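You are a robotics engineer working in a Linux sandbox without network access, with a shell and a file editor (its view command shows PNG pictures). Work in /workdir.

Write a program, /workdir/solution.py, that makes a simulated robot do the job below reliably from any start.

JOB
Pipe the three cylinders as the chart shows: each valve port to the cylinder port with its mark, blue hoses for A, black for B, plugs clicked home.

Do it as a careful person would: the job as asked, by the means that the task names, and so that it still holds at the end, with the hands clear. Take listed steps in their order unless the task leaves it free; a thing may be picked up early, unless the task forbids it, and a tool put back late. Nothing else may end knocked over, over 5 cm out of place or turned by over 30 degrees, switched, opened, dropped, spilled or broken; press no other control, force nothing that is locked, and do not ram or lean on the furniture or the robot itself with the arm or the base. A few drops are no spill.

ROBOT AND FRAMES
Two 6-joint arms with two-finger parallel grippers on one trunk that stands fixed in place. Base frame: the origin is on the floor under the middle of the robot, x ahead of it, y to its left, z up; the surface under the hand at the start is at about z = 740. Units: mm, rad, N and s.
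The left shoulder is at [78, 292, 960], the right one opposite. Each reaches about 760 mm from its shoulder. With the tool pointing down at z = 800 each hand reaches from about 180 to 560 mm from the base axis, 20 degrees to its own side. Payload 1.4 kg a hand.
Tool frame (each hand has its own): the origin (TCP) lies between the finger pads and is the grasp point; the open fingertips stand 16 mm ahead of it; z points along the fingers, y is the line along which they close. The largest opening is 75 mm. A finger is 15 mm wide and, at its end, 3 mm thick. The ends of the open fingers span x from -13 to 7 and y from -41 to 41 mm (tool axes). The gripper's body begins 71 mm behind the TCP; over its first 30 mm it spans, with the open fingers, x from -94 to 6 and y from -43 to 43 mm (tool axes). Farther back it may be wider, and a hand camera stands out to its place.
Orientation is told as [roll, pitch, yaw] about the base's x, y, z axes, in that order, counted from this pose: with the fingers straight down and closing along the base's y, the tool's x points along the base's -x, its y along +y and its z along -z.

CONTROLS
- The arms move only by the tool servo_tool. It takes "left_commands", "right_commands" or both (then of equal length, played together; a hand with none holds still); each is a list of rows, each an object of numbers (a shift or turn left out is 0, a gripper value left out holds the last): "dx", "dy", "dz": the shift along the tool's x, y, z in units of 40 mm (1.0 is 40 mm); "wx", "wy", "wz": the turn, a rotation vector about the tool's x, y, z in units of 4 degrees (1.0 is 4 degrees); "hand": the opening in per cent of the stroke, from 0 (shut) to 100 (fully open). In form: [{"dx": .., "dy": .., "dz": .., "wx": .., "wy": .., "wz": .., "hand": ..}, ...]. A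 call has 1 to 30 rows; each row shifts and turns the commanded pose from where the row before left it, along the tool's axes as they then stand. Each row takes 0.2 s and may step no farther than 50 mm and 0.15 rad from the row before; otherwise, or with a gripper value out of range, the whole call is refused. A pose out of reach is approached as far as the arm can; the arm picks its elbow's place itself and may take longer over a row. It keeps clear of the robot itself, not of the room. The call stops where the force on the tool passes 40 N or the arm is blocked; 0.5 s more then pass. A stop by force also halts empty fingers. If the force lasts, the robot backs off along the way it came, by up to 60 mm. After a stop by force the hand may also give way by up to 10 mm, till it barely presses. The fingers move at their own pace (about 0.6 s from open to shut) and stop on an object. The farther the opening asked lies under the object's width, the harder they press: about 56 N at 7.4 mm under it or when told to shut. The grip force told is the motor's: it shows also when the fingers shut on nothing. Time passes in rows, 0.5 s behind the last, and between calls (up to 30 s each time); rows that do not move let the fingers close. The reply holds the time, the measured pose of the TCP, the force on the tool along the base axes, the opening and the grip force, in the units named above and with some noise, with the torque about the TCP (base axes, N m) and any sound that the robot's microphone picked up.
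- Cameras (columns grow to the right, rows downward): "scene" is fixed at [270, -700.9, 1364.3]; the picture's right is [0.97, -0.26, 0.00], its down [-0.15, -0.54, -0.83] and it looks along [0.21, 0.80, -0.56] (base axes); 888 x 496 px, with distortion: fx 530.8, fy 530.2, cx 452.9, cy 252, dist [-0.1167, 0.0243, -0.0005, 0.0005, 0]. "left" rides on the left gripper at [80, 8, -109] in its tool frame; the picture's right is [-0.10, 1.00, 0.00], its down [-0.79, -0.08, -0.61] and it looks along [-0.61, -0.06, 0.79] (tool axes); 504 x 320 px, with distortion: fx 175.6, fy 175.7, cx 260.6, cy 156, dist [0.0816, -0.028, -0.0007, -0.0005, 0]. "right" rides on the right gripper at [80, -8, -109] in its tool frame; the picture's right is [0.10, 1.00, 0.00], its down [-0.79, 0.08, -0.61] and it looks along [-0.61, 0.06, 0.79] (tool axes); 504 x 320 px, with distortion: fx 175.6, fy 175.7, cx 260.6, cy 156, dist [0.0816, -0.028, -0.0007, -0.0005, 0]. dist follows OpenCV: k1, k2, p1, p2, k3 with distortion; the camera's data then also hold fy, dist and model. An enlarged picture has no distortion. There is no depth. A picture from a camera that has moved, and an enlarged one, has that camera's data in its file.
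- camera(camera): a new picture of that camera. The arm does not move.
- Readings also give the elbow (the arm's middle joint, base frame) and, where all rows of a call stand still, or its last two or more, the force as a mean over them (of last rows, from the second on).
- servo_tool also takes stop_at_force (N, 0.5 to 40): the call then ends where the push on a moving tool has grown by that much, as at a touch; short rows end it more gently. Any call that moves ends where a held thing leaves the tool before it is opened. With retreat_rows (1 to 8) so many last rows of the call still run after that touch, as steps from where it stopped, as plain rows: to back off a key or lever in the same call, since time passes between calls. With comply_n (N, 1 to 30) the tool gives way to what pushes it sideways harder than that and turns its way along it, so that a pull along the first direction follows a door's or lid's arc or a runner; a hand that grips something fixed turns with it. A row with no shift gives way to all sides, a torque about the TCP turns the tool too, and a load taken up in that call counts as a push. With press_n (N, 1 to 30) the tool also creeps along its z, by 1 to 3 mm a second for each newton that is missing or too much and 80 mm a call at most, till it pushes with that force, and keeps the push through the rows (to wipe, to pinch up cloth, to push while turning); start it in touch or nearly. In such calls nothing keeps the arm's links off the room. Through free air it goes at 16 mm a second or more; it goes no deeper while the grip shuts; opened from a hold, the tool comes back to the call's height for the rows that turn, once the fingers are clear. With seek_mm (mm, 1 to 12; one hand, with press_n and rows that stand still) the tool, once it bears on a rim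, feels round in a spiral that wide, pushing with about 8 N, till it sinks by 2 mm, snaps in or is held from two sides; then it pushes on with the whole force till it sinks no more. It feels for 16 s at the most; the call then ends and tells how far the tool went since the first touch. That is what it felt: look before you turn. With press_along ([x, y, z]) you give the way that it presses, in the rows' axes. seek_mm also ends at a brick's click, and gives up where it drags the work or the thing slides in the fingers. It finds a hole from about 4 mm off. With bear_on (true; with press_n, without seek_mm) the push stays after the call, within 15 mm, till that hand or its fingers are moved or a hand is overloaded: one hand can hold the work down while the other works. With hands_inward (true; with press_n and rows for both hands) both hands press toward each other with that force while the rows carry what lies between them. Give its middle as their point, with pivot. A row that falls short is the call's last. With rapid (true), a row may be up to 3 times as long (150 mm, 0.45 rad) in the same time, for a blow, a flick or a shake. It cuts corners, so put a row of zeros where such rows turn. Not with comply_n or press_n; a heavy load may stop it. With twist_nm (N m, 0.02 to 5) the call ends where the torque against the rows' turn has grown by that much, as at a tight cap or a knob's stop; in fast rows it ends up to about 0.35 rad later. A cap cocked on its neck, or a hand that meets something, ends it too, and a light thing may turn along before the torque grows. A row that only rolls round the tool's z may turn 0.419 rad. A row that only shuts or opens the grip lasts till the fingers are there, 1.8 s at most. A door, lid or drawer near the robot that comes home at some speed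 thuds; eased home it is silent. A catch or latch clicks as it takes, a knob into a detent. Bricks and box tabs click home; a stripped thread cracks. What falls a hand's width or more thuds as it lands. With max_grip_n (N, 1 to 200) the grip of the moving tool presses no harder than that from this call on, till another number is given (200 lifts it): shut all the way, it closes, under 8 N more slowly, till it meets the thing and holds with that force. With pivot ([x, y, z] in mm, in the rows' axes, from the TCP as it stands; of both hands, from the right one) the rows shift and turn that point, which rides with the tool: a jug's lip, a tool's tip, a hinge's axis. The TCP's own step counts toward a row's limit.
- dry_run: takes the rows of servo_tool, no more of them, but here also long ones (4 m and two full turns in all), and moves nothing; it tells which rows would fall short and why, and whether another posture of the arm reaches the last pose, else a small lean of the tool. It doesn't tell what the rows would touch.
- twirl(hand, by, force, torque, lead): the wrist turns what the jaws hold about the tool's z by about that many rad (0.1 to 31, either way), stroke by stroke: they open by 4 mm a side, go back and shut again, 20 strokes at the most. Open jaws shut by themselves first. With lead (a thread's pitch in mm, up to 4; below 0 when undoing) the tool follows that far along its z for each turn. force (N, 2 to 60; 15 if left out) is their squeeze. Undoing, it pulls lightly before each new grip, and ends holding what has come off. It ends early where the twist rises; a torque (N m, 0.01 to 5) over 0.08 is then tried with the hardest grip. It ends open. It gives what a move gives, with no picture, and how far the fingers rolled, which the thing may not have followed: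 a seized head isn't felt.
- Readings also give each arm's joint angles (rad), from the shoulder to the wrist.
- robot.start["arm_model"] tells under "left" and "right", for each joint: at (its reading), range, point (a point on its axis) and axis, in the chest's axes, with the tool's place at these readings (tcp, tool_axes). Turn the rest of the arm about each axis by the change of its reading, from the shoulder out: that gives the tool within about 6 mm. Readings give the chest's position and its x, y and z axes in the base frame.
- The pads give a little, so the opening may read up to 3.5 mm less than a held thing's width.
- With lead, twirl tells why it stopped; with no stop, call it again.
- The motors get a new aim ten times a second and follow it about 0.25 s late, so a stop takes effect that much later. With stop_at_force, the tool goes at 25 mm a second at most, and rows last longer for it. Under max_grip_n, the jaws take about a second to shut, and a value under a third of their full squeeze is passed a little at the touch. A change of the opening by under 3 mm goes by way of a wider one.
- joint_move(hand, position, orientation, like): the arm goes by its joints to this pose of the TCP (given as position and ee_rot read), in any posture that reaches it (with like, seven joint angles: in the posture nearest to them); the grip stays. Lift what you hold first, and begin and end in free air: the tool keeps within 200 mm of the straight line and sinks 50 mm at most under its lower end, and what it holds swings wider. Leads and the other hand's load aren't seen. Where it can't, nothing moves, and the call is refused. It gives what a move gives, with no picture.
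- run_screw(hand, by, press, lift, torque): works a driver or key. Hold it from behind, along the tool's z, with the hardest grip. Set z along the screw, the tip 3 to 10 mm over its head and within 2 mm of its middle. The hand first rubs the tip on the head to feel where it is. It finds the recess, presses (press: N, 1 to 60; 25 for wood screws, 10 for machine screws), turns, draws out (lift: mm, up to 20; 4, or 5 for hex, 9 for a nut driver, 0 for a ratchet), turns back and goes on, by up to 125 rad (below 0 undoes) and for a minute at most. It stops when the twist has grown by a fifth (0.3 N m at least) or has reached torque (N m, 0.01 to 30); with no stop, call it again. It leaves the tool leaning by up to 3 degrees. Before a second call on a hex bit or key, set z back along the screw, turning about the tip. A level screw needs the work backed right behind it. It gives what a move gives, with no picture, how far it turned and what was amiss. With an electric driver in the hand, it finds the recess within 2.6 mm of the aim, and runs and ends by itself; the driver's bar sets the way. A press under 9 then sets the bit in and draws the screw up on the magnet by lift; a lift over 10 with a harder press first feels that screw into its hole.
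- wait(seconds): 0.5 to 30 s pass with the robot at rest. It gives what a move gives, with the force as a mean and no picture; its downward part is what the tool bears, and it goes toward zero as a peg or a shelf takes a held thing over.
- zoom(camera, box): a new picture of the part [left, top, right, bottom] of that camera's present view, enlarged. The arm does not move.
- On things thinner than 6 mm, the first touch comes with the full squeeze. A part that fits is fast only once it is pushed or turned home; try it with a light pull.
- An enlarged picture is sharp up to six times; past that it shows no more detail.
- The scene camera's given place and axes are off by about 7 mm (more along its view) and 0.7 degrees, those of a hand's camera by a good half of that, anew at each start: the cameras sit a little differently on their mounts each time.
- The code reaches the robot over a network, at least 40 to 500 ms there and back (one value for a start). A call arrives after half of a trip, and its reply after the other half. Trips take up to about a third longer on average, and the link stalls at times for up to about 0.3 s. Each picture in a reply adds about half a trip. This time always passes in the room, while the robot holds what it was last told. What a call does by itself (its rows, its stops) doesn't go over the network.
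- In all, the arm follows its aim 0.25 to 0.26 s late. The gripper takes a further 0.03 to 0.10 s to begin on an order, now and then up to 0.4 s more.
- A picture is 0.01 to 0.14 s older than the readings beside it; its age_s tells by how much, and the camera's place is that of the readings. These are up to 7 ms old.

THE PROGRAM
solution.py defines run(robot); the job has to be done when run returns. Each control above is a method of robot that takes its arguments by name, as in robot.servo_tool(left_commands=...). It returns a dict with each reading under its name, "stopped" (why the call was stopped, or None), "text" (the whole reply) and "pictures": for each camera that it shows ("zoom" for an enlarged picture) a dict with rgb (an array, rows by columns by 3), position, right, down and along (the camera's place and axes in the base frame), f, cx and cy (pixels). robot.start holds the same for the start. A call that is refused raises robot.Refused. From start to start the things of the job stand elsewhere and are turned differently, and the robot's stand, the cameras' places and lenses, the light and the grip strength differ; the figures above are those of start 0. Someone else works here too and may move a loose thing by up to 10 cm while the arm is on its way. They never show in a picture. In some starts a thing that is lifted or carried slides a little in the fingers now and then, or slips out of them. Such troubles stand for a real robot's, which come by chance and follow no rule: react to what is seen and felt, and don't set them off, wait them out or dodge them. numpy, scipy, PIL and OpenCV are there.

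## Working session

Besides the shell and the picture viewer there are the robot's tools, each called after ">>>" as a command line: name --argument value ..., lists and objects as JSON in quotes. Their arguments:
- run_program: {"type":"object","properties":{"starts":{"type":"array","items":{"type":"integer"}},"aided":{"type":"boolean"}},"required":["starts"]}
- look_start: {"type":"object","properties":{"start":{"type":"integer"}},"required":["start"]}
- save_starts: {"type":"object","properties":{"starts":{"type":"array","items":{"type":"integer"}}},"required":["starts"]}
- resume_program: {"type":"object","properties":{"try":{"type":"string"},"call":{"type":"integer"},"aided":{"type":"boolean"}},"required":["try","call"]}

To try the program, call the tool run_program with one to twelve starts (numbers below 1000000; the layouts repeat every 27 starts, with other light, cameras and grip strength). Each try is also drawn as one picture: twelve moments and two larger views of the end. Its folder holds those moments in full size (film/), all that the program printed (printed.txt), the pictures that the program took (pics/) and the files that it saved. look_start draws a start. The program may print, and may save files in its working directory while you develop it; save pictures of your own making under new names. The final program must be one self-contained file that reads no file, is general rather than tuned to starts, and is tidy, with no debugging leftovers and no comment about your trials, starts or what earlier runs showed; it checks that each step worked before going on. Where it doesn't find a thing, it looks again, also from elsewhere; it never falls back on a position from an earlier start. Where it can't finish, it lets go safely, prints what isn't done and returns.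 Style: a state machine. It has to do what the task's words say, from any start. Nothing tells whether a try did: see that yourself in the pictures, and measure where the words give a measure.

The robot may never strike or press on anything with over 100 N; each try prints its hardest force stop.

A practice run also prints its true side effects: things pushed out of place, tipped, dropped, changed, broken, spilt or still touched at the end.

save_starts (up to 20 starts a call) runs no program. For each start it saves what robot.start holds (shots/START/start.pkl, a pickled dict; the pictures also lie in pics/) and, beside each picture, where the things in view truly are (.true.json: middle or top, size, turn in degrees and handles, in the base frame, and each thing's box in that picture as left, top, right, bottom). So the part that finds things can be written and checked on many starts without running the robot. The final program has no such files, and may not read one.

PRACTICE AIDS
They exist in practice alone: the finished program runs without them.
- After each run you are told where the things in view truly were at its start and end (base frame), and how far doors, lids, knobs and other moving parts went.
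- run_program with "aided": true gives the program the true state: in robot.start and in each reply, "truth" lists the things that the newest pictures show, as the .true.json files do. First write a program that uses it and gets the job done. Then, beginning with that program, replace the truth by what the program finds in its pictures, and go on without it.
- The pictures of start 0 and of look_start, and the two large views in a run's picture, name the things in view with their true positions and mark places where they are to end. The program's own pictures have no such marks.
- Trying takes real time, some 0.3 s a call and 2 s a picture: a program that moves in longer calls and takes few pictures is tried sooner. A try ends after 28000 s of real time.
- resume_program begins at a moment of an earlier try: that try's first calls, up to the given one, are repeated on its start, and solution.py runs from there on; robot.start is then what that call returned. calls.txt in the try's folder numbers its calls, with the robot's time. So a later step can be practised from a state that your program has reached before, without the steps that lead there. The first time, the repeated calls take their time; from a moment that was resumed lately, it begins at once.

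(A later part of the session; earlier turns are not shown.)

```bash
cd /workdir/dev; cat src/f_plan.py
```

```text
# ---------------------------------------------------------------- room to move, grasps and plans

TILT = np.radians(30)
ANY_TILT = (TILT, 0.1, -0.3)
FINGERTIP_DROP = 17.2
FINGERTIP_REACH = 16.0
HOVER = 90.0
HOSE_REACH = 385.0
HANGING = 520.0
TOWING = 110.0
TOWING_ARC = ((0, 425), (260, 425), (420, 320), (520, 170))
HANDOVER = 10.0
AWKWARD = 22.0
OPEN_TABLE = np.array([(-200, -480), (-85, 480)])
RIG_BOXES = [((0, -439, 0), (104, 439, 11)), ((0, -115, 0), (60, 115, 76)), ((20, -115, 0), (60, 115, 96)),
             ((0, 186, 0), (34, 440, 76)), ((0, -440, 0), (34, -186, 76)), ((50, -130, 0), (84, 130, 154))]
GRASP_ANGLES = [(0, 0), (12, 0), (24, 0), (0, 12), (12, 12), (-12, 12), (0, 22), (12, 22), (-12, 22), (24, 12)]


@lru_cache
def gripper_points(opening):
    """Points on the fingers, the body and the camera, in the tool's frame."""
    depths = np.linspace(-13, 71, 11)
    fronts = np.interp(depths, (-16, 4, 20, 33, 41, 46), (-2, -18, -33, -52, -74, -93))
    widths = opening / 2 + np.interp(depths, (-14, 14, 30, 50, 70), (2, 7, 12, 20, 25))
    fingers = [grid(np.linspace(front, 7, 6), (-width, width), [-depth])
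               for depth, front, width in zip(depths, fronts, widths)]
    return np.vstack([*fingers, grid(np.linspace(-94, 6, 8), np.linspace(-43, 43, 6), (-71, -101)),
                      grid(np.linspace(60, 105, 4), np.linspace(-30, 30, 5), (-100, -135))])


class Room:
    """What the gripper has to keep clear of: the rig, the plugs in it and the robot's own foot."""

    def __init__(self, plugged):
        sticking_out = [(mouth - [BOOT_END + HEX_END if port in plugged else 0, 9, 9], mouth + [FITTING, 9, 9])
                        for port, mouth in PORTS.items()]
        self.low, self.high = np.array(RIG_BOXES + sticking_out, float).transpose(1, 0, 2)

    def clearance(self, arm, pose, opening):
        points = carried(pose, gripper_points(round(opening)))
        outside = np.maximum(np.maximum(self.low - points[:, None], points[:, None] - self.high), 0)
        return np.sqrt((outside ** 2).sum(-1).min())

    @staticmethod
    def clear_of_foot(arm, pose):
        points = carried(arm.rig() @ pose, [(0, 0, -110), (80, 0, -109), (-94, 0, -85)])
        return np.all((points[:, 0] + np.minimum(np.abs(points[:, 1]), 300) / 15 > (241, 203, 190)) | (points[:, 2] > 895))

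    def admits(self, arm, poses, opening, margin=3.5):
        """Whether the gripper has room in all these poses, and the arm reaches the first and the last."""
        return (all(self.clear_of_foot(arm, pose) and self.clearance(arm, pose, opening) > margin for pose in poses)
                and all(arm.solve(pose) is not None for pose in (poses[0], poses[-1])))


@dataclass(eq=False)
class Grasp:
    """A way to take a plug from the table: the tool swung off the plug's heading and leant sideways."""
    arm: Arm
    plug: Plug
    swing: float = 0.0
    lean: float = 0.0
    cost: float = 0.0
    tilt: float = TILT

    def opening(self):
        return 27 + 24 * abs(np.sin(self.swing)) - 8 * abs(self.lean)

    def rise(self, opening):
        """How far the TCP stands over the plug's axis when the lower fingertip touches the table."""
        return FINGERTIP_DROP + ((opening / 2 + 2) * abs(np.sin(self.lean)) - PLUG_HEIGHT) / np.cos(self.lean)

    def behind(self):
        """How far the TCP stands behind the fingertips, seen from above."""
        return FINGERTIP_REACH * np.sin(self.tilt)

    def dip(self):
        """As much of the plug's dip as the tool follows."""
        return np.clip(self.plug.dip * np.cos(self.swing), -0.24, 0.16)

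    def pose(self, height=0.0):
        axes = rotation(Z * (self.plug.heading + self.swing)) @ rotation(X * self.lean)
        dipped, behind = axes @ rotation(Y * self.dip()), self.behind() - 8 * abs(np.sin(self.swing)) - 6 * abs(self.lean)
        place = self.plug.pose()[:3, 3] + dipped @ [-behind, 0, self.rise(self.opening())] + height * axes[:, 2]
        return frame(place, dipped @ tool_axes(0, self.tilt))

    def held(self):
        """The plug's pose in the tool's frame, once the fingers have lined it up."""
        plug = level_frame((self.behind(), 0, -self.rise(16)), 0 if self.forward() else np.pi)
        return frame(axes=tool_axes(0, self.tilt).T @ rotation(-Y * self.dip())) @ plug @ frame(axes=rotation(Y * self.plug.dip))

    def forward(self):
        return np.cos(self.swing) > 0

    def at(self, spot):
        """The same hold on the plug, lying on that spot."""
        return Grasp(self.arm, spot, 0 if self.forward() else np.pi, tilt=self.tilt)

    def carrying(self, piece):
        """The tool's pose with the piece of hose in this place, tilted as suits the room before the rig."""
        return replace(self, plug=piece, tilt=min(self.tilt + 0.6, TILT)).pose()

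    def fits(self, room):
        return room.admits(self.arm, [self.pose(height) for height in (0, 20, 40, 65, HOVER)], self.opening())


def insertion(arm, port, held, room):
    """The plug's pose at home in the port, rolled as the arm needs it; None if the arm can't get there."""
    for roll in np.radians([0, -12, 12, -24, 24]):
        home = home_pose(port) @ frame(axes=rotation(X * roll))
        if room.admits(arm, [shifted(home, -X * gap) @ inverse(held) for gap in (-2, 20, 45)], 26, margin=1.0):
            return home
    return None


def open_ports(plugged):
    """The ports that may come next. A begun hose is finished first; the hoses of the upper
    cylinder come last, as they hang in front of the valve block."""
    left = [port for port in PORTS if port not in plugged]
    begun = [port for port in left if other_port(port) in plugged]
    return begun or [port for port in left if port[1][0] != '2'] or [port for port in left if port[0] == 'valve']


def landing_spots(port):
    """Where the far plug of a hose that begins at this port may lie: towards its other port, so that
    the hose need not cross itself."""
    side = np.sign(PORTS[other_port(port)][1] - PORTS[port][1])
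    return [Plug(colour_of(port), np.array([x, PORTS[port][1] + side * span]), side * np.pi / 2)
            for x, span in ((-105, 365), (-125, 330), (-130, 365), (-90, 330), (-160, 365), (-160, 330))]


def doubling(plug, landing):
    """What it costs that the plug does not lie at the end of its hose which points to the landing."""
    return 4 * (1 - np.cos(plug.heading - landing.heading))


def hoisted(grasp, point, direction):
    """The tool's pose that holds the plug at this point, its stem as near to the direction as the arm can; or None."""
    way = point - carried(inverse(grasp.arm.rig()), grasp.arm.chain.points[0])
    options = []
    for swing, pitch in np.radians(grid(np.arange(-60, 61, 15), np.arange(10, 91, 15))):
        axes = rotation(Z * (np.arctan2(way[1], way[0]) + swing)) @ rotation(-Y * pitch)
        options.append((np.linalg.norm(axes[:, 0] - unit(direction)) + 0.3 * abs(swing), axes))
    poses = (frame(point, axes) @ inverse(grasp.held()) for _, axes in sorted(options, key=lambda option: option[0])[:20])
    return next((pose for pose in poses if grasp.arm.solve(pose) is not None), None)


def hoisting(grasp, landing):
    """The tool's poses that draw a hose out until it hangs free beyond the landing, and those that set its far
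    plug down and tow it there, the hose taut, since slack would push the plug away. None if one is out of reach."""
    start, top = np.r_[grasp.plug.place, 0], np.r_[landing.point(TOWING), 0]
    way = np.r_[landing.point(-1) - landing.place, 0]
    if np.cos(grasp.plug.heading - landing.heading) > 0.3:
        first = (start + top) / 2 - 40 * way + 190 * Z, 0.5 * Z - way
    else:
        first = np.clip(start, (-170, -480, 0), (-70, 480, 0)) + HANGING * Z, Z
    stops = [first, (top + HANGING * Z, Z)] + [(top + s * way + z * Z, s * way + z * Z) for s, z in TOWING_ARC]
    poses = list(takewhile(lambda pose: pose is not None, (hoisted(grasp, *stop) for stop in stops)))
    return (poses[:2], poses[2:]) if len(poses) == len(stops) else None


def shelter(plug, port):
    """What it would cost to take the plug from under the loop that the hose of this port is going to make."""
    first, last = (carried(home_pose(end), -X * BOOT_END)[:2] for end in (port, other_port(port)))
    depth = np.sqrt(2 * (HOSE_LENGTH / np.pi) ** 2 - (last - first)[1] ** 2 / 4) + 5
    angles = np.linspace(0, np.pi, 60)[:, None]
    loop = (first + last) / 2 + np.cos(angles) * (last - first) / 2 - np.sin(angles) * depth * X[:2]
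    room = np.linalg.norm(loop - plug.place, axis=1).min() - np.interp(plug.place[0], (-150, -60), (15, 55))
    return np.interp(room, (-5, 20), (AWKWARD, 0))


@dataclass
class Move:
    """What to take, and the port to put it into or else the spot to lay it down on. The first plug
    of a hose has a landing for the other one. With no port, it is the hose itself that is taken,
    and it goes to its spot by way of the landing, high up."""
    grasp: Grasp
    port: tuple
    spot: Plug = None
    landing: Plug = None
    cost: float = 0.0


class Planner:
    """Chooses the next move from one look at the table."""

    def __init__(self, arms, plugged, table, plugs, hoses, loops, misses):
        self.arms, self.plugged, self.table, self.plugs, self.misses = arms, plugged, table, plugs, misses
        self.room, self.hoses, self.loops = Room(plugged), hoses, loops
        self.grasp, self.landings, self.takers, self.prospect, self.shelter = map(
            lru_cache(None), (self.grasp, self.landings, self.takers, self.prospect, shelter))
        self.hose_layer = np.maximum(table.layers['blue'], table.layers['black'])
        self.crowd = cv2.GaussianBlur(np.maximum(self.hose_layer, (1 - table.layers['table']) ** 4), (0, 0), 18)

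    def crowding(self, place):
        """What it costs to leave a plug here, among other things or away from the open table."""
        return 70 * self.table.sample(self.crowd, place[None])[0] + np.linalg.norm(place - np.clip(place, *OPEN_TABLE)) / 5

    def clutter(self, plug):
        """What it costs that other plugs or hoses lie where the fingers come down, or would be pinched too."""
        axes = rotation(Z * plug.heading)[:2, :2]
        places = plug.place + patch(np.arange(-10, 9, 3), (-16, -14, -12, 12, 14, 16)) @ axes.T
        taken = self.table.sample(self.hose_layer, places, outside=1.0)
        for other in self.plugs:
            if np.linalg.norm(other.place - plug.place) > 5:
                taken = np.maximum(taken, other.distances(places) < 8)
        foreign = [hose.route for hose in self.hoses if not hose.holds(plug)] + self.loops
        gaps = [np.linalg.norm(np.maximum(np.abs((route - plug.place) @ axes + [3, 0]) - [plug.SPAN, 0], 0), axis=1).min()
                for route in foreign]
        return 8 * np.sort(taken)[-4:].mean() + np.interp(min(gaps, default=99), (9, 15), (AWKWARD + 4, 0))

    def grasp(self, plug, arm, backward=False, tilts=(TILT,)):
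        """The arm's best way to take the plug, or None. Only the first tilt suits the ports."""
        stretch = max(-arm.sign * carried(arm.rig(), [*plug.place, 0])[1], 0) / 60
        base = self.clutter(plug) + stretch
        options = [Grasp(arm, plug, side * swing + np.pi * backward, side * lean,
                         base + 6 * abs(swing) + 18 * lean + 4 * (TILT - tilt), tilt)
                   for tilt in tilts[:1 if plug.place[0] > -130 else None]
                   for swing, lean in np.radians(GRASP_ANGLES[:None if tilt == TILT else 4]) for side in (1, -1)]
        for option in options:
            option.cost += sum(3 + 4 * (miss.arm is arm and (miss.swing, miss.lean) == (option.swing, option.lean))
                               for miss in self.misses if np.linalg.norm(miss.plug.place - plug.place) < 15)
        return next((o for o in sorted(options, key=lambda option: option.cost) if o.fits(self.room)), None)

    def takers(self, port):
        """The arms that can put a plug into the port and, if it is a hose's first, lay the hose out before that."""
        middle = Plug(colour_of(port), np.array([-130, PORTS[port][1]]), 0)
        return [arm for arm in self.arms if insertion(arm, port, Grasp(arm, middle).held(), self.room) is not None and (
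            other_port(port) in self.plugged or any(hoisting(Grasp(arm, middle), spot) for spot in landing_spots(port)[:2]))]

    def landings(self, port):
        """Spots for the far plug of a hose that begins at this port, each with its cost; the best first."""
        options, far_port = [], other_port(port)
        for rank, spot in enumerate(landing_spots(port)):
            grasps = (Grasp(arm, replace(spot, heading=spot.heading + turn)) for arm in self.arms for turn in (-0.2, 0.2))
            handy = sum(grasp.fits(self.room) and insertion(grasp.arm, far_port, grasp.held(), self.room) is not None
                        for grasp in grasps)
            alike = sum(likeness(spot, plug) for plug in self.plugs)
            crowding = (self.crowding(spot.place) + self.crowding(spot.point(-35))) / 2
            options.append((crowding + 4 * max(2 - handy, 0) + 5 * alike + rank / 2, spot))
        return sorted(options, key=lambda option: option[0])

    def spots(self, plug, port):
        """Clear spots, the best first, from which an arm could take the plug straight to the port."""
        anchor = home_pose(other_port(port))[:2, 3] if other_port(port) in self.plugged else None
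        options = []
        for place in grid((-110.0, -135, -160, -185), np.arange(-360, 361, 30)):
            detour = np.linalg.norm(place - plug.place)
            if detour > 30 and (anchor is None or np.linalg.norm(place - anchor) < HOSE_REACH):
                cost = self.crowding(place) + detour / 80 + abs(place[1] - PORTS[port][1]) / 200
                options += [(cost + abs(heading) / 2 + abs(wrapped(heading - plug.heading)), Plug(plug.colour, place, heading))
                            for heading in np.radians([0, -35, 35, -70, 70, -100, 100])]
        return (spot for _, spot in sorted(options, key=lambda option: option[0])[:250]
                if any(Grasp(arm, spot).fits(self.room) for arm in self.takers(port)))

    def handover(self, plug, port, grasps=None):
        """A move that lays the plug down where an arm can take it on to the port, or None."""
        grasps = grasps or [self.grasp(plug, arm, backward, ANY_TILT) for backward in (False, True) for arm in self.arms]
        grasps = sorted(filter(None, grasps), key=lambda grasp: grasp.cost + 5 * (not grasp.forward()))
        for spot in self.spots(plug, port) if grasps else ():
            for grasp in grasps:
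                if grasp.at(spot).fits(self.room):
                    return Move(grasp, port, spot, cost=HANDOVER + grasp.cost)
        return None

    def direct(self, plug, port):
        """The best move that takes the plug straight to the port, or None."""
        for grasp in sorted(filter(None, (self.grasp(plug, arm) for arm in self.takers(port))), key=lambda g: g.cost):
            if other_port(port) in self.plugged:
                return Move(grasp, port, cost=grasp.cost)
            for cost, spot in self.landings(port):
                if hoisting(grasp, spot) is not None:
                    cost += grasp.cost + doubling(plug, spot) - self.landings(port)[0][0]
                    return Move(grasp, port, landing=spot, cost=cost)
        return None

    def prospect(self, hoses, plugged):
        """The least that the loops are going to hinder in taking these loose hoses, in the best order."""
        costs = []
        for port in [port for port in open_ports(plugged) if port[0] == 'valve']:
            for hose in [hose for hose in hoses if hose.ends[0].colour == colour_of(port)]:
                first = min(max((self.shelter(plug, end) for end in plugged), default=0) + doubling(plug, landing_spots(port)[0])
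                            for plug in filter(None, hose.ends))
                costs.append(first + self.prospect(hoses - {hose}, plugged | {port, other_port(port)}))
        return min(costs, default=0)

    def outlook(self, hose, port):
        """What it costs, beyond the move itself, to begin this hose at this port: for the loose hoses that lie
        on top of it, and for those that its loop is going to cover."""
        own, burden = self.table.sample(colour_of(port), hose.route), 0
        others = [other for other in self.hoses if not other.holds(hose.ends[0])]
        for other in others:
            crossing = np.linalg.norm(hose.route[:, None] - other.route, axis=2).min(1) < 3.5
            burden += (own[crossing] < 0.35).any()
        plugged = frozenset(end for begun in (*self.plugged, port) for end in (begun, other_port(begun)))
        later = self.prospect(frozenset(other for other in others if other.is_loose()), plugged)
        return self.landings(port)[0][0] + 14 * burden + later - hose.route[:, 0].mean() / 40

    def lifts(self, piece, tail, end, anchor, leash):
        """Ways to lift a piece of hose and set it down pointing away from the anchor, each with its cost: the
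        tail beyond the piece is to bring its plug from that end to a clear place, the piece staying on its leash."""
        high = min(tail + 15, anchor[2] + 0.9 * leash)
        low = min(0.6 * tail + 10, high)
        for place in grid((-50, -80, -120, -160), anchor[1] + np.arange(-400, 401, 25)):
            span, way = np.linalg.norm(place - anchor[:2]), unit(place - anchor[:2])
            rest, heading = place + 0.85 * tail * way, np.arctan2(way[1], way[0])
            turn = abs(wrapped(heading - piece.heading))
            if (0.6 * leash < np.hypot(span, low - anchor[2]) < leash and turn < 2 and rest[0] > self.table.front + 40
                    and np.linalg.norm(rest - end) > 50):
                top = anchor[:2] + way * min(span, np.sqrt(leash ** 2 - (high - anchor[2]) ** 2))
                cost = self.crowding(rest) + np.linalg.norm(place - piece.place) / 60 + turn + (tail / 70) ** 2
                yield cost, piece, Piece(piece.colour, top, heading, height=high), Piece(piece.colour, place, heading, height=low)

    def drag(self, hose):
        """A move that takes the hose itself and lifts its far end out into the open, or None."""
        (near, far), route, options, best = hose.ends, hose.route, [], None
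        if hose.is_loose():
            colour, anchor, slack = near.colour, np.r_[route[0], 0], 100
        else:
            colour, anchor, slack = colour_of(near), carried(home_pose(near), -X * BOOT_END), -50
        for k in range(24, len(route) - 3):
            way, length = route[k + 2] - route[k - 2], k * TRACE_STEP
            piece = Piece(colour, route[k], np.arctan2(way[1], way[0]))
            if (route[k, 0] > self.table.front + 15 and self.table.sample(colour, route[k - 2:k + 3]).mean() > 0.15
                    and self.clutter(piece) < AWKWARD / 2 and all(plug.distances(route[k:k + 1]) > 20 for plug in self.plugs)):
                tail, end = max(HOSE_LENGTH - length, 15) + BOOT_END, route[-1] if far is None else far.place
                options += sorted(self.lifts(piece, tail, end, anchor, length + slack), key=lambda option: option[0])[:8]
        for cost, piece, top, down in sorted(options, key=lambda option: option[0]):
            for grasp in (self.grasp(piece, arm, backward, ANY_TILT) for arm in self.arms for backward in (False, True)
                          if best is None or cost + self.clutter(piece) < best.cost):
                if grasp and (best is None or cost + grasp.cost < best.cost) and self.room.admits(
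                        grasp.arm, [grasp.carrying(spot) for spot in (top, down)], 26):
                    best = Move(grasp, None, down, top, cost + grasp.cost)
        return best

    def choose(self, may_drag):
        """The cheapest move, or None if there is none."""
        hoses, ports = self.hoses + [hose.reversed() for hose in self.hoses], open_ports(self.plugged)
        begun = [hose for hose in hoses if hose.ends[0] in [other_port(port) for port in ports]]
        loose = [(hose, port) for hose in hoses if hose.is_loose() and hose.ends[0] is not None for port in ports
                 if hose.ends[0].colour == colour_of(port) and other_port(port) not in self.plugged and self.takers(port)]
        wishes = [(0, hose.ends[1], other_port(hose.ends[0])) for hose in begun if hose.ends[1] is not None]
        wishes += [(self.outlook(hose, port), hose.ends[0], port) for hose, port in loose]
        best = Move(None, None, cost=np.inf)
        for manner, least in ((self.direct, 0), (self.handover, HANDOVER)):
            for cost, plug, port in sorted(wishes, key=lambda wish: wish[0]):
                move = manner(plug, port) if cost + least + self.clutter(plug) < best.cost else None
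                if move is not None and cost + move.cost < best.cost:
                    best = replace(move, cost=cost + move.cost)
        if may_drag if best.grasp is None else best.grasp.cost > AWKWARD:
            drags = filter(None, map(self.drag, begun or {hose for hose, _ in loose}))
            best = min(drags, key=lambda move: move.cost, default=best)
        return best if best.grasp else None
```

```bash
cd /workdir/dev; cat src/g_job.py; cat hooks.py lim.py
```

```text
# ---------------------------------------------------------------- the job

STEM = STEM_TIP - HEX_END
STAND_OFF = 18.0
SURE_PLUG = 0.8
MAX_TROUBLES = 14
MAX_MOVES = 30
SURVEY_TILES = {STROKE: ((0, 0, 176, 112), (164, 0, 340, 112), (328, 0, 504, 112), (172, 84, 348, 196)),
                0: ((60, 84, 250, 205), (270, 84, 460, 205))}
SURVEY_PLACES = ((-225, 20, 275), (-205, 200, 245), (-205, -200, 245), (-170, 90, 200), (-170, -90, 200))
CALIBRATION_VIEWS = (((-90, 280, 150), 0, 30, (0, 272, 50)), ((-130, 300, 160), 55, 25, (0, 344, 50)),
                     ((-150, 80, 170), -65, 30, (0, 0, 60)), ((-60, 50, 130), 0, 30, (0, 50, 60)))
MAX_TRIES = 7


def name(port):
    return ' '.join(port)


class Piping:
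    """A state machine: each state does one step, checks it and returns the next state."""

    def __init__(self, robot):
        self.robot, self.random = robot, np.random.default_rng(0)
        self.arms = [Arm(robot, side) for side in ('right', 'left')]
        self.arm = self.arms[1]
        self.plugged, self.unseated = set(), set()
        self.plugs, self.familiar, self.hoses, self.misses, self.tables = [], [], [], [], []
        self.planner, self.move, self.overview, self.held, self.home, self.tries = None, None, None, None, None, 0
        self.offset, self.fumbles, self.troubles = np.zeros(3), 0, 0

    def run(self):
        state = self.calibrate
        while state is not None:
            try:
                state = state()
            except (Trouble, self.robot.Refused) as trouble:
                print(f'{state.__name__}: {trouble}')
                self.troubles += 1
                state = self.recover if self.troubles < MAX_TROUBLES + 5 else None
            if state in (self.calibrate, self.survey) and (self.troubles >= MAX_TROUBLES or len(self.misses) >= MAX_MOVES):
                state = None
        self.finish()

    # ---- moves

    def anchored(self, pose):
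        """The pose, drawn in as far as a held plug's hose needs if its other end is plugged."""
        if self.held is None or other_port(self.move.port) not in self.plugged:
            return pose
        way = carried(pose @ self.held, -X * BOOT_END) - carried(home_pose(other_port(self.move.port)), -X * BOOT_END)
        return shifted(pose, -unit(way) * max(np.linalg.norm(way) - HOSE_REACH, 0))

    def travel(self, goal, opening=None):
        """Takes the working arm to the goal, by way of higher places if the straight way is not clear."""
        arm, room = self.arm, Room(self.plugged)
        arm.take_up_aim()
        arm.correction = np.eye(4)
        start, width = arm.pose(), max(arm.opening, opening or 0)
        margin = min(15, room.clearance(arm, start, width), room.clearance(arm, goal, width)) - 2
        first, last = (self.anchored(frame((min(pose[0, 3], -120), pose[1, 3], max(pose[2, 3], 150)), pose[:3, :3]))
                       for pose in (start, goal))
        drawn_in = shifted(start, [-25, 40 * arm.sign, 60])
        for detour in ([], [last], [first], [first, last], [shifted(start, 50 * Z), shifted(goal, 50 * Z)], [drawn_in]):
            if all(arm.solve(pose, margin=0.05) is not None for pose in detour):
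                passed = [arm.pose(joints) for joints in arm.path([*detour, goal], 15)]
                if all(room.clearance(arm, pose, width) > margin
                       and pose[2, 3] > min(start[2, 3], goal[2, 3]) - 15 for pose in passed):
                    return self.go(*detour, goal, opening=opening)
        raise Trouble(f'the {arm.side} arm has no clear way')

    def go(self, *poses, **manner):
        if not self.arm.move(*poses, **manner):
            raise Trouble(f'the {self.arm.side} arm was held back on its way')

    def steer(self, goal, point, tolerance, step):
        """Moves until a point of the tool is on the line along which it has to go on."""
        for _ in range(5):
            self.go(goal, step=step)
            miss = carried(self.arm.pose(), point) - carried(goal, point)
            if np.linalg.norm(miss * ([0.3, 1, 1] if self.held is not None else [1, 1, 0.3])) < tolerance:
                break

    def close_on(self, grasp, depth=2):
        """From above the thing: goes down until the fingertips touch the table, and shuts them."""
        arm = self.arm
        self.steer(grasp.pose(22), np.zeros(3), 1.2, step=20)
        arm.move(grasp.pose(-depth), step=9, learn=False)
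        arm.push(grasp.pose(grasp.rise(16) - grasp.rise(grasp.opening()) - depth), -Z, [2] * 4, opening=0)

    def let_go(self, retreat):
        self.arm.ease()
        self.arm.set_fingers(26)
        self.held, self.arm.towing, self.fumbles = None, False, 0
        self.arm.move(retreat, step=18, learn=False)

    def check_grip(self):
        if self.arm.opening < 12:
            raise Trouble('the plug slipped from the fingers')

    def park(self):
        arm = self.arm
        self.travel(inverse(arm.rig()) @ frame((240, arm.sign * 420, 990), tool_axes(0, 0.25)), STROKE)

    def switch_to(self, arm):
        if arm is not self.arm:
            self.park()
            self.arm = arm

    def look_at_rig(self, pose, point):
        self.travel(pose, STROKE)
        pictures = [Picture(self.arm), close_up(self.arm, point, 3)]
        return locate(self.arm, pictures, rig_edges(self.plugged), self.random)

    # ---- states

    def calibrate(self):
        """Each arm finds its own fingers, then the rig, and looks at it from several sides."""
        for arm, other in (self.arms, self.arms[::-1]):
            if len(arm.calibration.views) >= 3:
                continue
            self.switch_to(arm)
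            if not arm.calibration.views:
                find_fingers(arm, Picture(arm), self.random)
                if other.calibration.views:
                    arm.calibration.expect(slice(0, 4), other.calibration.values[:4], [10, 10, 6, 0.02])
            mirror = np.array([1, arm.sign, 1])
            poses = [frame(mirror * place, tool_axes(0, 0.4)) for place in (
                (-110, 90, 230), (-150, 60, 220), (-120, 200, 220), (-130, -40, 230), (-70, 130, 230))]
            if not any(arm.solve(pose) is not None and self.look_at_rig(pose, [0, pose[1, 3], 60]) for pose in poses):
                raise Trouble('the rig is not in sight')
            for place, heading, tilt, point in CALIBRATION_VIEWS:
                pose = frame(mirror * place, tool_axes(np.radians(heading * arm.sign), np.radians(tilt)))
                if arm.solve(pose) is not None:
                    self.look_at_rig(pose, mirror * point)
            if len(arm.calibration.views) < 3:
                raise Trouble('the rig was made out in too few views')
        return self.survey

    def survey(self):
        """Maps the table, from another place each time, until there is a move to make."""
        if len(self.plugged) == len(PORTS):
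            return self.inspect
        if len(self.tables) == len(SURVEY_PLACES):
            raise Trouble('no plug can be taken')
        place = np.array(SURVEY_PLACES[len(self.tables)]) * [1, self.arm.sign, 1]
        for arm, tilt in ((arm, tilt) for arm in sorted(self.arms, key=lambda arm: arm is not self.arm)
                          for tilt in (0.12, 0.2, 0.3)):
            pose = frame(place, tool_axes(0.1 * arm.sign, tilt))
            if arm.solve(pose) is not None and (abs(place[1]) < 50 or arm.sign * place[1] > 0):
                break
        else:
            raise Trouble('no arm reaches the place to look from')
        self.switch_to(arm)
        self.travel(pose, STROKE)
        pictures = [Picture(arm)] + [Picture(arm, box) for box in SURVEY_TILES[STROKE]]
        locate(arm, pictures, rig_edges(self.plugged), self.random)
        arm.set_fingers(0)
        pictures += [Picture(arm, box) for box in SURVEY_TILES[0]]
        if not self.tables:
            self.familiar, self.plugs = self.plugs, []
        self.tables.append(
            TableMap([(picture, arm.camera(picture.joints)) for picture in pictures[::-1]], (-330, -560), (20, 560)))
        return self.count

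    def unseen(self, colour):
        """How many loose plugs of this colour have not been found."""
        return (sum(colour_of(port) == colour for port in PORTS if port not in self.plugged)
                - sum(plug.colour == colour for plug in self.plugs))

    def count(self):
        """Finds the loose plugs on the newest map; takes a closer look at what only may be one."""
        arm, table, looks = self.arm, self.tables[-1], 0
        for plug in sorted(table.plugs('blue', self.random) + table.plugs('black', self.random),
                           key=lambda plug: -plug.score):
            if self.unseen(plug.colour) > 0 and plug.score > 0.4 and looks < 10 and stands_apart(plug, self.plugs):
                known = next((old for old in self.familiar if likeness(old, plug) > 0.98), None)
                if known is not None:
                    plug = replace(plug, height=known.height, dip=known.dip)
                elif plug.score < SURE_PLUG:
                    looks += 1
                    view, spine = View(arm), carried(inverse(arm.camera()) @ plug.pose(), np.outer((-22, 0, 27), X))
                    if not view.shows(view.pixels(spine), 0).all():
                        arm.set_fingers(STROKE * (arm.opening < STROKE / 2))
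                    plug = examine(arm, plug, self.random)
                if plug is not None and stands_apart(plug, self.plugs):
                    self.plugs.append(plug)
        return self.plan

    def plan(self):
        """Works out which ends belong together and chooses the next move."""
        hoses, loops = [], find_loops(self.tables[0], self.plugged)
        for colour in COLOURS.values():
            ends = [plug for plug in self.plugs if plug.colour == colour] + [
                port for port in self.plugged if colour_of(port) == colour and other_port(port) not in self.plugged]
            hoses += find_hoses(self.tables, colour, ends, self.unseen(colour), self.hoses, loops)
        self.planner = Planner(self.arms, self.plugged, self.tables[0], self.plugs, hoses, loops, self.misses)
        self.move = self.planner.choose(may_drag=len(self.tables) > 1)
        if self.move is None:
            return self.survey
        self.hoses, self.tables = remembered(hoses, self.hoses), []
        self.misses.append(self.move.grasp)
        self.switch_to(self.move.grasp.arm)
        self.travel(self.move.grasp.pose(HOVER), self.move.grasp.opening())
        self.overview = Picture(self.arm)
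        locate(self.arm, [self.overview], rig_edges(self.plugged), self.random, least=130)
        return self.pick if self.move.port else self.drag

    def drag(self):
        """Takes a hose, and lifts it until its plug comes to lie where it can be taken."""
        arm, piece = self.arm, self.move.grasp.plug
        table = TableMap([(self.overview, arm.camera(self.overview.joints))], (-330, -560), (20, 560))
        grasp = replace(self.move.grasp, plug=table.centred(piece))
        if not grasp.fits(self.planner.room):
            grasp = self.planner.grasp(grasp.plug, arm, not grasp.forward(), ANY_TILT)
            if grasp is None:
                raise Trouble('there is no room to take the hose')
            self.go(grasp.pose(HOVER), opening=grasp.opening())
        self.close_on(grasp, depth=4)
        if arm.opening > 6.5:
            raise Trouble(f'the fingers shut to {arm.opening:.0f} mm, not on one hose')
        top, down = map(self.move.grasp.carrying, (self.move.landing, self.move.spot))
        arm.towing = True
        arm.move(grasp.pose(45), top, learn=False)
        arm.move(down, learn=False)
        self.let_go(shifted(down, HOVER * Z))
        return self.survey

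    def pick(self):
        """Looks at the plug from close by, takes it and lifts it."""
        arm, grasp = self.arm, self.move.grasp
        plug = examine(arm, grasp.plug, self.random)
        if plug is None:
            raise Trouble('the plug is not where it was seen')
        grasp = replace(grasp, plug=plug)
        if not grasp.fits(self.planner.room):
            grasp = self.planner.grasp(plug, arm, not grasp.forward(), (grasp.tilt,))
        if grasp is None:
            raise Trouble('there is no room to take the plug')
        if (grasp.swing, grasp.lean) != (self.move.grasp.swing, self.move.grasp.lean):
            arm.move(grasp.pose(HOVER), opening=grasp.opening())
        self.close_on(grasp)
        if not 13 < arm.opening < 18.2:
            raise Trouble(f'the fingers shut to {arm.opening:.0f} mm, not on the plug alone')
        self.held, arm.towing = grasp.held(), True
        self.go(self.anchored(grasp.pose(HOVER)))
        self.check_grip()
        return self.lay_down if self.move.spot else self.hoist if self.move.landing else self.align

    def hoist(self):
        """Lifts the plug until its hose hangs free of all that lay over it, then lays the hose back on top.
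        The far plug comes down slowly, so that the table stops its swing near the middle."""
        arm, landing = self.arm, self.move.landing
        rise, arc = hoisting(self.move.grasp, landing)
        self.hoses = [hose for hose in self.hoses if self.move.grasp.plug not in hose.ends]
        self.go(*rise, learn=False)
        arm.towing = False
        self.go(arc[0], step=2.2, learn=False)
        self.go(*arc[1:], step=16, learn=False)
        self.check_grip()
        self.hoses.append(Hose((self.move.grasp.plug, landing), None, NO_LINK))
        arm.towing = True
        return self.align

    def lay_down(self):
        """Lays the held plug on the chosen spot, to be taken anew."""
        spot = self.move.grasp.at(self.move.spot)
        self.travel(self.anchored(spot.pose(50)))
        self.arm.move(spot.pose(2), step=18, learn=False)
        self.let_go(shifted(self.arm.pose(), HOVER * Z))
        self.relink(self.move.spot)
        return self.survey

    def relink(self, end):
        """Notes where the plug that was taken is now."""
        for hose in self.hoses:
            hose.ends = tuple(end if old is self.move.grasp.plug else old for old in hose.ends)

    def sight(self, learn=True):
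        """Sees how the held plug sits in the fingers, and where the hand is before the rig."""
        arm = self.arm
        self.check_grip()
        close = close_up(arm, carried(arm.pose() @ self.held, 5 * X), 5.5)
        hidden, close.hidden = close.hidden, np.zeros_like(close.hidden)
        for doubt in (spread([4.5, 0.8, 3], [3, 8, 2]), spread([6, 1, 4], [3, 15, 3])):
            held, agreement = fit_plug(close, arm.true_mount(), self.move.grasp.plug.colour, self.held, doubt, self.random)
            if agreement > PLUG_AGREEMENT:
                break
        else:
            raise Trouble('the plug is not made out in the fingers')
        self.held, close.hidden = unrolled(held, self.held), hidden
        pictures = [Picture(arm), close_up(arm, PORTS[self.move.port], 2.2), close]
        for picture in pictures:
            picture.hide(carried(inverse(arm.true_mount()) @ self.held, grid((-45, 16), (-10, 10), (-10, 10))))
        return locate(arm, pictures, rig_edges(self.plugged), self.random, learn)

    def aim(self):
        """Chooses how the held plug is to lie in its port."""
        self.home = insertion(self.arm, self.move.port, self.held, Room(self.plugged))
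        if self.home is None:
            raise Trouble(f'the plug sits too badly in the fingers for {name(self.move.port)}')

    def tool_at(self, depth):
        """The tool's pose with the stem so deep in the port."""
        return self.home @ frame(X * (depth - STEM)) @ inverse(self.held)

    def tip(self):
        """Where the stem's tip is, from the mouth of the port."""
        return carried(self.arm.pose() @ self.held, X * STEM_TIP) - PORTS[self.move.port]

    def align(self):
        """Brings the plug before its port, and sees exactly how both lie."""
        self.aim()
        self.travel(self.anchored(shifted(self.tool_at(-STAND_OFF), [-35, 0, 35])))
        for gap in (STAND_OFF, STAND_OFF + 20):
            self.steer(self.tool_at(-gap), np.zeros(3), 5, step=15)
            if self.sight():
                self.aim()
                self.tries, self.offset = 0, 0.6 * Z
                return self.enter
        raise Trouble('the rig is not made out from before the port')

    def enter(self):
        """Slides the stem into the bore, and looks whether it is in. If it has met the rim instead,
        the next aim allows for how far off it was."""
        arm, correction = self.arm, self.arm.correction
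        arm.sounds = ''
        self.steer(shifted(self.tool_at(-4), self.offset), carried(self.held, X * STEM_TIP), 0.8, step=7)
        arm.move(shifted(self.tool_at(9), self.offset), step=3.5, learn=False)
        arm.push(shifted(self.tool_at(11), self.offset), X, (2, 4, 5, 5))
        seen, tip = self.sight(learn=False), self.tip()
        arm.correction = correction
        if 'snap' in arm.sounds or seen and tip[0] > 4 and np.linalg.norm(tip[1:]) < 2.5:
            return self.press
        miss = seen * tip + self.random.normal(0, 0.3 * self.tries, 3)
        self.offset = np.clip(self.offset - 0.8 * miss, -9, 9) * [0, 1, 1]
        return self.back_out

    def back_out(self):
        self.arm.move(shifted(self.arm.pose(), -X * (max(self.tip()[0], 0) + 14)), step=7, learn=False)
        self.arm.take_up_aim()
        self.tries += 1
        if self.tries >= MAX_TRIES:
            raise Trouble(f'the plug does not go into {name(self.move.port)}')
        self.aim()
        return self.enter

    def press(self):
        """Pushes the plug, harder each time, until it is heard to snap home."""
        arm = self.arm
        for force in (24, 28):
            arm.push(shifted(self.tool_at(STEM + 2), self.offset / 2), X, [*np.arange(8, force + 1, 2), force])
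            arm.push(arm.pose(), X, (8, 2))
            if 'snap' in arm.sounds:
                return self.release
        self.tries += 2
        return self.back_out

    def release(self):
        self.plugged.add(self.move.port)
        self.relink(self.move.port)
        self.let_go(shifted(self.arm.pose(), [-12, 0, 60]))
        return self.confirm

    def confirm(self):
        """Sees that the plug has stayed in its port."""
        if np.isinf(protrusion(self.arm, self.move.port, self.random)):
            self.plugged.remove(self.move.port)
            raise Trouble(f'the plug has come out of {name(self.move.port)}')
        self.misses, self.troubles = [], 0
        return self.survey

    def inspect(self):
        """Looks at every port once more, in case a later move has drawn a plug out."""
        for arm in sorted(self.arms, key=lambda arm: arm is not self.arm):
            self.switch_to(arm)
            for across in arm.sign * np.array([70, 270]):
                pose = frame((-110, across, 215), tool_axes(0, TILT))
                if arm.solve(pose) is not None and self.look_at_rig(pose, [0, across, 60]):
                    for port in sorted(port for port in self.plugged if abs(PORTS[port][1] - across) < 80):
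                        gap = protrusion(arm, port, self.random)
                        self.unseated.discard(port)
                        if np.isinf(gap):
                            self.plugged.remove(port)
                            return self.survey
                        if gap > 4.5:
                            self.unseated.add(port)
                            self.move = Move(Grasp(arm, Plug(colour_of(port), PORTS[port][:2] - [HEX_END + gap, 0], 0)), port)
                            return self.reseat
        return None

    def reseat(self):
        """Takes a plug that has been drawn partly out of its port, and pushes it home again."""
        arm, grasp, self.troubles = self.arm, self.move.grasp, self.troubles + 1
        pose = shifted(grasp.pose(), Z * (PORTS[self.move.port][2] - PLUG_HEIGHT))
        self.travel(shifted(pose, [-10, 0, 45]), 26)
        locate(arm, [Picture(arm), close_up(arm, PORTS[self.move.port], 2.2)], rig_edges(self.plugged), self.random)
        self.steer(shifted(pose, 25 * Z), np.zeros(3), 1.2, step=10)
        self.steer(pose, np.zeros(3), 1.2, step=7)
        arm.set_fingers(0)
        if 13 < arm.opening < 18.2:
            arm.push(shifted(pose, X * (PORTS[self.move.port][0] - HEX_END + 2 - grasp.plug.place[0])), X, [*range(2, 25, 2), 24])
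            arm.push(arm.pose(), X, (8, 2))
        self.let_go(shifted(arm.pose(), [-12, 0, 60]))
        return self.survey

    def recover(self):
        """Frees the hand, a held plug being laid on the table first, and starts over from a fresh look."""
        arm, pose = self.arm, self.arm.pose()
        self.tables, self.plugs, self.fumbles = [], [], self.fumbles + 1
        if self.held is not None and arm.opening > 12 and self.fumbles < 4:
            grasp, plug = self.move.grasp, pose @ self.held
            move = self.planner.handover(grasp.plug, self.move.port, [grasp]) if self.fumbles == 1 else None
            below = Plug(grasp.plug.colour, np.clip(plug[:2, 3], *OPEN_TABLE), np.arctan2(plug[1, 0], plug[0, 0]))
            self.move.spot = below if self.fumbles > 1 else grasp.plug if move is None else move.spot
            if pose[0, 3] > -70 and pose[2, 3] > 40:
                arm.move(shifted(pose, -30 * X), step=10, learn=False)
            return self.lay_down
        if pose[2, 3] < HOVER or arm.towing:
            up = pose[:3, :3] @ [-np.sin(TILT), 0, -np.cos(TILT)]
            retreats = [shifted(pose, HOVER * up + aside) for aside in (0, [-15, 30 * arm.sign, 0], [-40, 70 * arm.sign, 0])]
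            self.let_go(next((retreat for retreat in retreats if arm.solve(retreat, margin=0.05) is not None), pose))
        self.fumbles = 0
        return self.calibrate

    def finish(self):
        """Takes both hands clear and tells what is left."""
        try:
            self.park()
        except (Trouble, self.robot.Refused) as trouble:
            print(f'finish: {trouble}')
        left = [name(port) for port in PORTS if port not in self.plugged - self.unseated]
        print('Not done: no plug is home in ' + ', '.join(left) if left else 'All six hoses are piped.')


def run(robot):
    Piping(robot).run()

# ======== development hooks
import os as _os, pickle as _pk, sys as _sys, time as _time
np.set_printoptions(precision=1, suppress=True, linewidth=170)
_J=[None];_CPU={};_N=[0];_T0=_time.time();_CALLS=[0];_MOV=[];_TRUTH=[None]
_print=print
def print(*a,**k):
    with open('dev.txt','a') as f: _print(*a,file=f)
def note(kind,**kw):
    _os.makedirs('rec',exist_ok=True);_pk.dump(dict(kind=kind,call=_CALLS[0],**kw),open('rec/%04d_%s.pkl'%(_N[0],kind),'wb'));_N[0]+=1
class Spy:
    def __init__(s,r):
        s.r=r;s.start=r.start;s.Refused=r.Refused;s.last=None;note('start',start=r.start)
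    def __getattr__(s,name):
        def f(**kw):
            s.last=getattr(s.r,name)(**kw);_CALLS[0]+=1
            if s.last.get('stopped') or 'out of reach' in s.last['text']: print('   !',_CALLS[0],name,str(s.last.get('stopped'))[:75],[l[:170] for l in s.last['text'].split('\n') if 'out of reach' in l])
            ex=[k for k in s.last if not k.startswith(('left','right','chest','stop','text','time','pictures','truth','taken')) and 'times' not in k]
            if ex: print('   extra',_CALLS[0],{k:s.last[k] for k in ex})
            return s.last
        return f
def _who():
    f=_sys._getframe(2)
    while f.f_code.co_name in('protrusion','<setcomp>','close_up','examine','sight','_ex','<listcomp>'): f=f.f_back
    return f.f_code.co_name
_pi=Picture.__init__
def _init(s,arm,box=None):
    _pi(s,arm,box);r=arm.robot.last;d=dict(list(r['pictures'].values())[0]);d['rgb']=cv2.imencode('.png',d['rgb'])[1]
    s.no=_N[0];s.truth=r.get('truth')
    note('pic',side=arm.side,box=box,data=d,opening=arm.opening,angles=arm.angles,corr=arm.correction,values=arm.calibration.values,cov=arm.calibration.covariance,by=_who(),truth=s.truth,plugged=set(_J[0].plugged),held=_J[0].held,port=_J[0].move and _J[0].move.port,colour=_J[0].move and _J[0].move.grasp.plug.colour,other={a.side:(a.calibration.values,) for a in _J[0].arms})
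Picture.__init__=_init
_fit=Edges.fit;_Q=[]
def _f(s,*a,**k):
    r=_fit(s,*a,**k);_Q.append((r[2],round(float(r[3]),2)));return r
Edges.fit=_f
_loc=locate
def locate(arm,pictures,*a,**k):
    _Q.clear();arm.correction=np.eye(4);pred=arm.calibration.predict(arm,pictures[0].joints)[0];ok=_loc(arm,pictures,*a,**k);r=arm.camera(pictures[0].joints) if ok else None
    tw=None if r is None else twist_between(pred,r)*[1,1,1,57.3,57.3,57.3]
    note('loc',nos=[p.no for p in pictures],camera=r,values=arm.calibration.values,corr=arm.correction)
    print('   loc',pictures[0].no,_who(),arm.side,max(_Q,key=lambda q:q[0]*q[1]),tw);return ok
_play=Arm.play
def _p(s,aims,opening=None):
    q0=s.joints;r=_play(s,aims,opening);_MOV.append(dict(side=s.side,q0=q0,aims=np.array(aims),q=s.joints,ok=r,known=s.aim_known,call=_CALLS[0],by=_sys._getframe(1).f_code.co_name,lag=s.lag,droop=s.droop));return r
Arm.play=_p

def _fmt(e): return '%s(%.0f,%.0f,%.0f|%.2f)'%(e.colour[:3],*e.place,np.degrees(e.heading),e.score) if isinstance(e,Plug) else e[0][0]+e[1]
def _wrap(n):
    f=getattr(Piping,n)
    def g(s):
        c=_CALLS[0];t=_time.time()
        if n in('pick','align','recover','drag','enter'): print(n,'call',c,'pic',_N[0])
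        t=_time.process_time()
        try: r=f(s)
        finally: _CPU[n]=_CPU.get(n,0)+_time.process_time()-t
        if n=='count': print('   count',len(s.plugs),'unseen',s.unseen('blue'),s.unseen('black'))
        if n=='release': print('HOME',_fmt(s.move.port),'tries',s.tries,'n',len(s.plugged))
        if n=='pick': print('   gap',s.arm.opening)
        return r
    g.__name__=n;setattr(Piping,n,g)
for _n in 'calibrate survey count drag hoist plan pick lay_down align enter back_out press release confirm inspect reseat recover'.split(): _wrap(_n)
_ch=Planner.choose
def choose(s,*a,**k):
    t=_time.time();hoses=s.hoses;m=_ch(s,*a,**k);F=lambda e:'?' if e is None else _fmt(e)
    note('plan',hoses=[(h.ends,h.route,h.margin) for h in hoses] and [([(e.colour,e.place,e.heading,e.score,e.height,e.dip) if isinstance(e,Plug) else e for e in h.ends],h.route,h.margin) for h in hoses],args=(a,k))
    if m is None: print('PLAN none',len(_J[0].tables),'pic',_N[0])
    else: print('PLAN %.0fs'%(_time.time()-t),m.grasp.arm.side,_fmt(m.grasp.plug),'sw %.0f ln %.0f t %.0f gc %.1f'%(np.degrees(m.grasp.swing),np.degrees(m.grasp.lean),np.degrees(m.grasp.tilt),m.grasp.cost),'->',_fmt(m.port) if m.port else 'DRAG',m.spot and _fmt(m.spot),'c %.0f'%m.cost,'' if m.landing is None else 'land '+_fmt(m.landing),'pic',_N[0])
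    print('   links',*['%s-%s:%.0f'%(*map(F,h.ends),h.margin) for h in hoses]);return m
Planner.choose=choose
_push=Arm.push
def _pu(s,pose,d,forces,**k):
    r=_push(s,pose,d,forces,**k);J=_J[0]
    if J.held is not None and d[0]: print('   push',forces[-1],carried(inverse(J.home)@s.pose()@J.held,X*STEM_TIP)-X*HEX_END,s.robot.last[s.side+'_force'],s.opening)
    return r
Arm.push=_pu
_steer=Piping.steer
def _st(s,goal,point,*a,**k):
    c=_CALLS[0];r=_steer(s,goal,point,*a,**k);print('   steer',_CALLS[0]-c,carried(s.arm.pose(),point)-carried(goal,point));return r
Piping.steer=_st
_fp=fit_plug
def fit_plug(picture,camera,colour,expected,doubt,random):
    r=_fp(picture,camera,colour,expected,doubt,random);w=_who();note('fit',no=picture.no,camera=camera,colour=colour,expected=expected,pose=r[0],score=r[1],by=w)
    print('   fit',w,picture.no,'%.2f'%r[1],twist_between(np.eye(4),inverse(expected)@r[0])*[1,1,1,57.3,57.3,57.3],_EX[0] if w in('count','pick') else '');return r
_exa=examine;_EX=['']
def _ex(arm,plug,random):
    _EX[0]=_fmt(plug);return _exa(arm,plug,random)
examine=_ex
_si=Piping.sight
def sight(s,**k):
    r=_si(s,**k);print('   tip',s.tip(),r);return r
Piping.sight=sight
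_pr=protrusion
def protrusion(arm,port,random):
    r=_pr(arm,port,random);print('   out',_fmt(port),'%.1f'%r)
    if r>4.5: print('seat: %s stands out %.0f'%(_fmt(port),r))
    return r
def run(robot):
    J=_J[0]=Piping(Spy(robot))
    try: J.run()
    except BaseException:
        import traceback;print(traceback.format_exc());_print(traceback.format_exc()[-600:])
    _pk.dump(_MOV,open('moves.pkl','wb'));print('CPU',{k:round(v) for k,v in _CPU.items()});print('END calls',_CALLS[0],'real %.0f'%(_time.time()-_T0));_print(len(J.plugged),'plugged')
MAX_TROUBLES=5;MAX_MOVES=9
```

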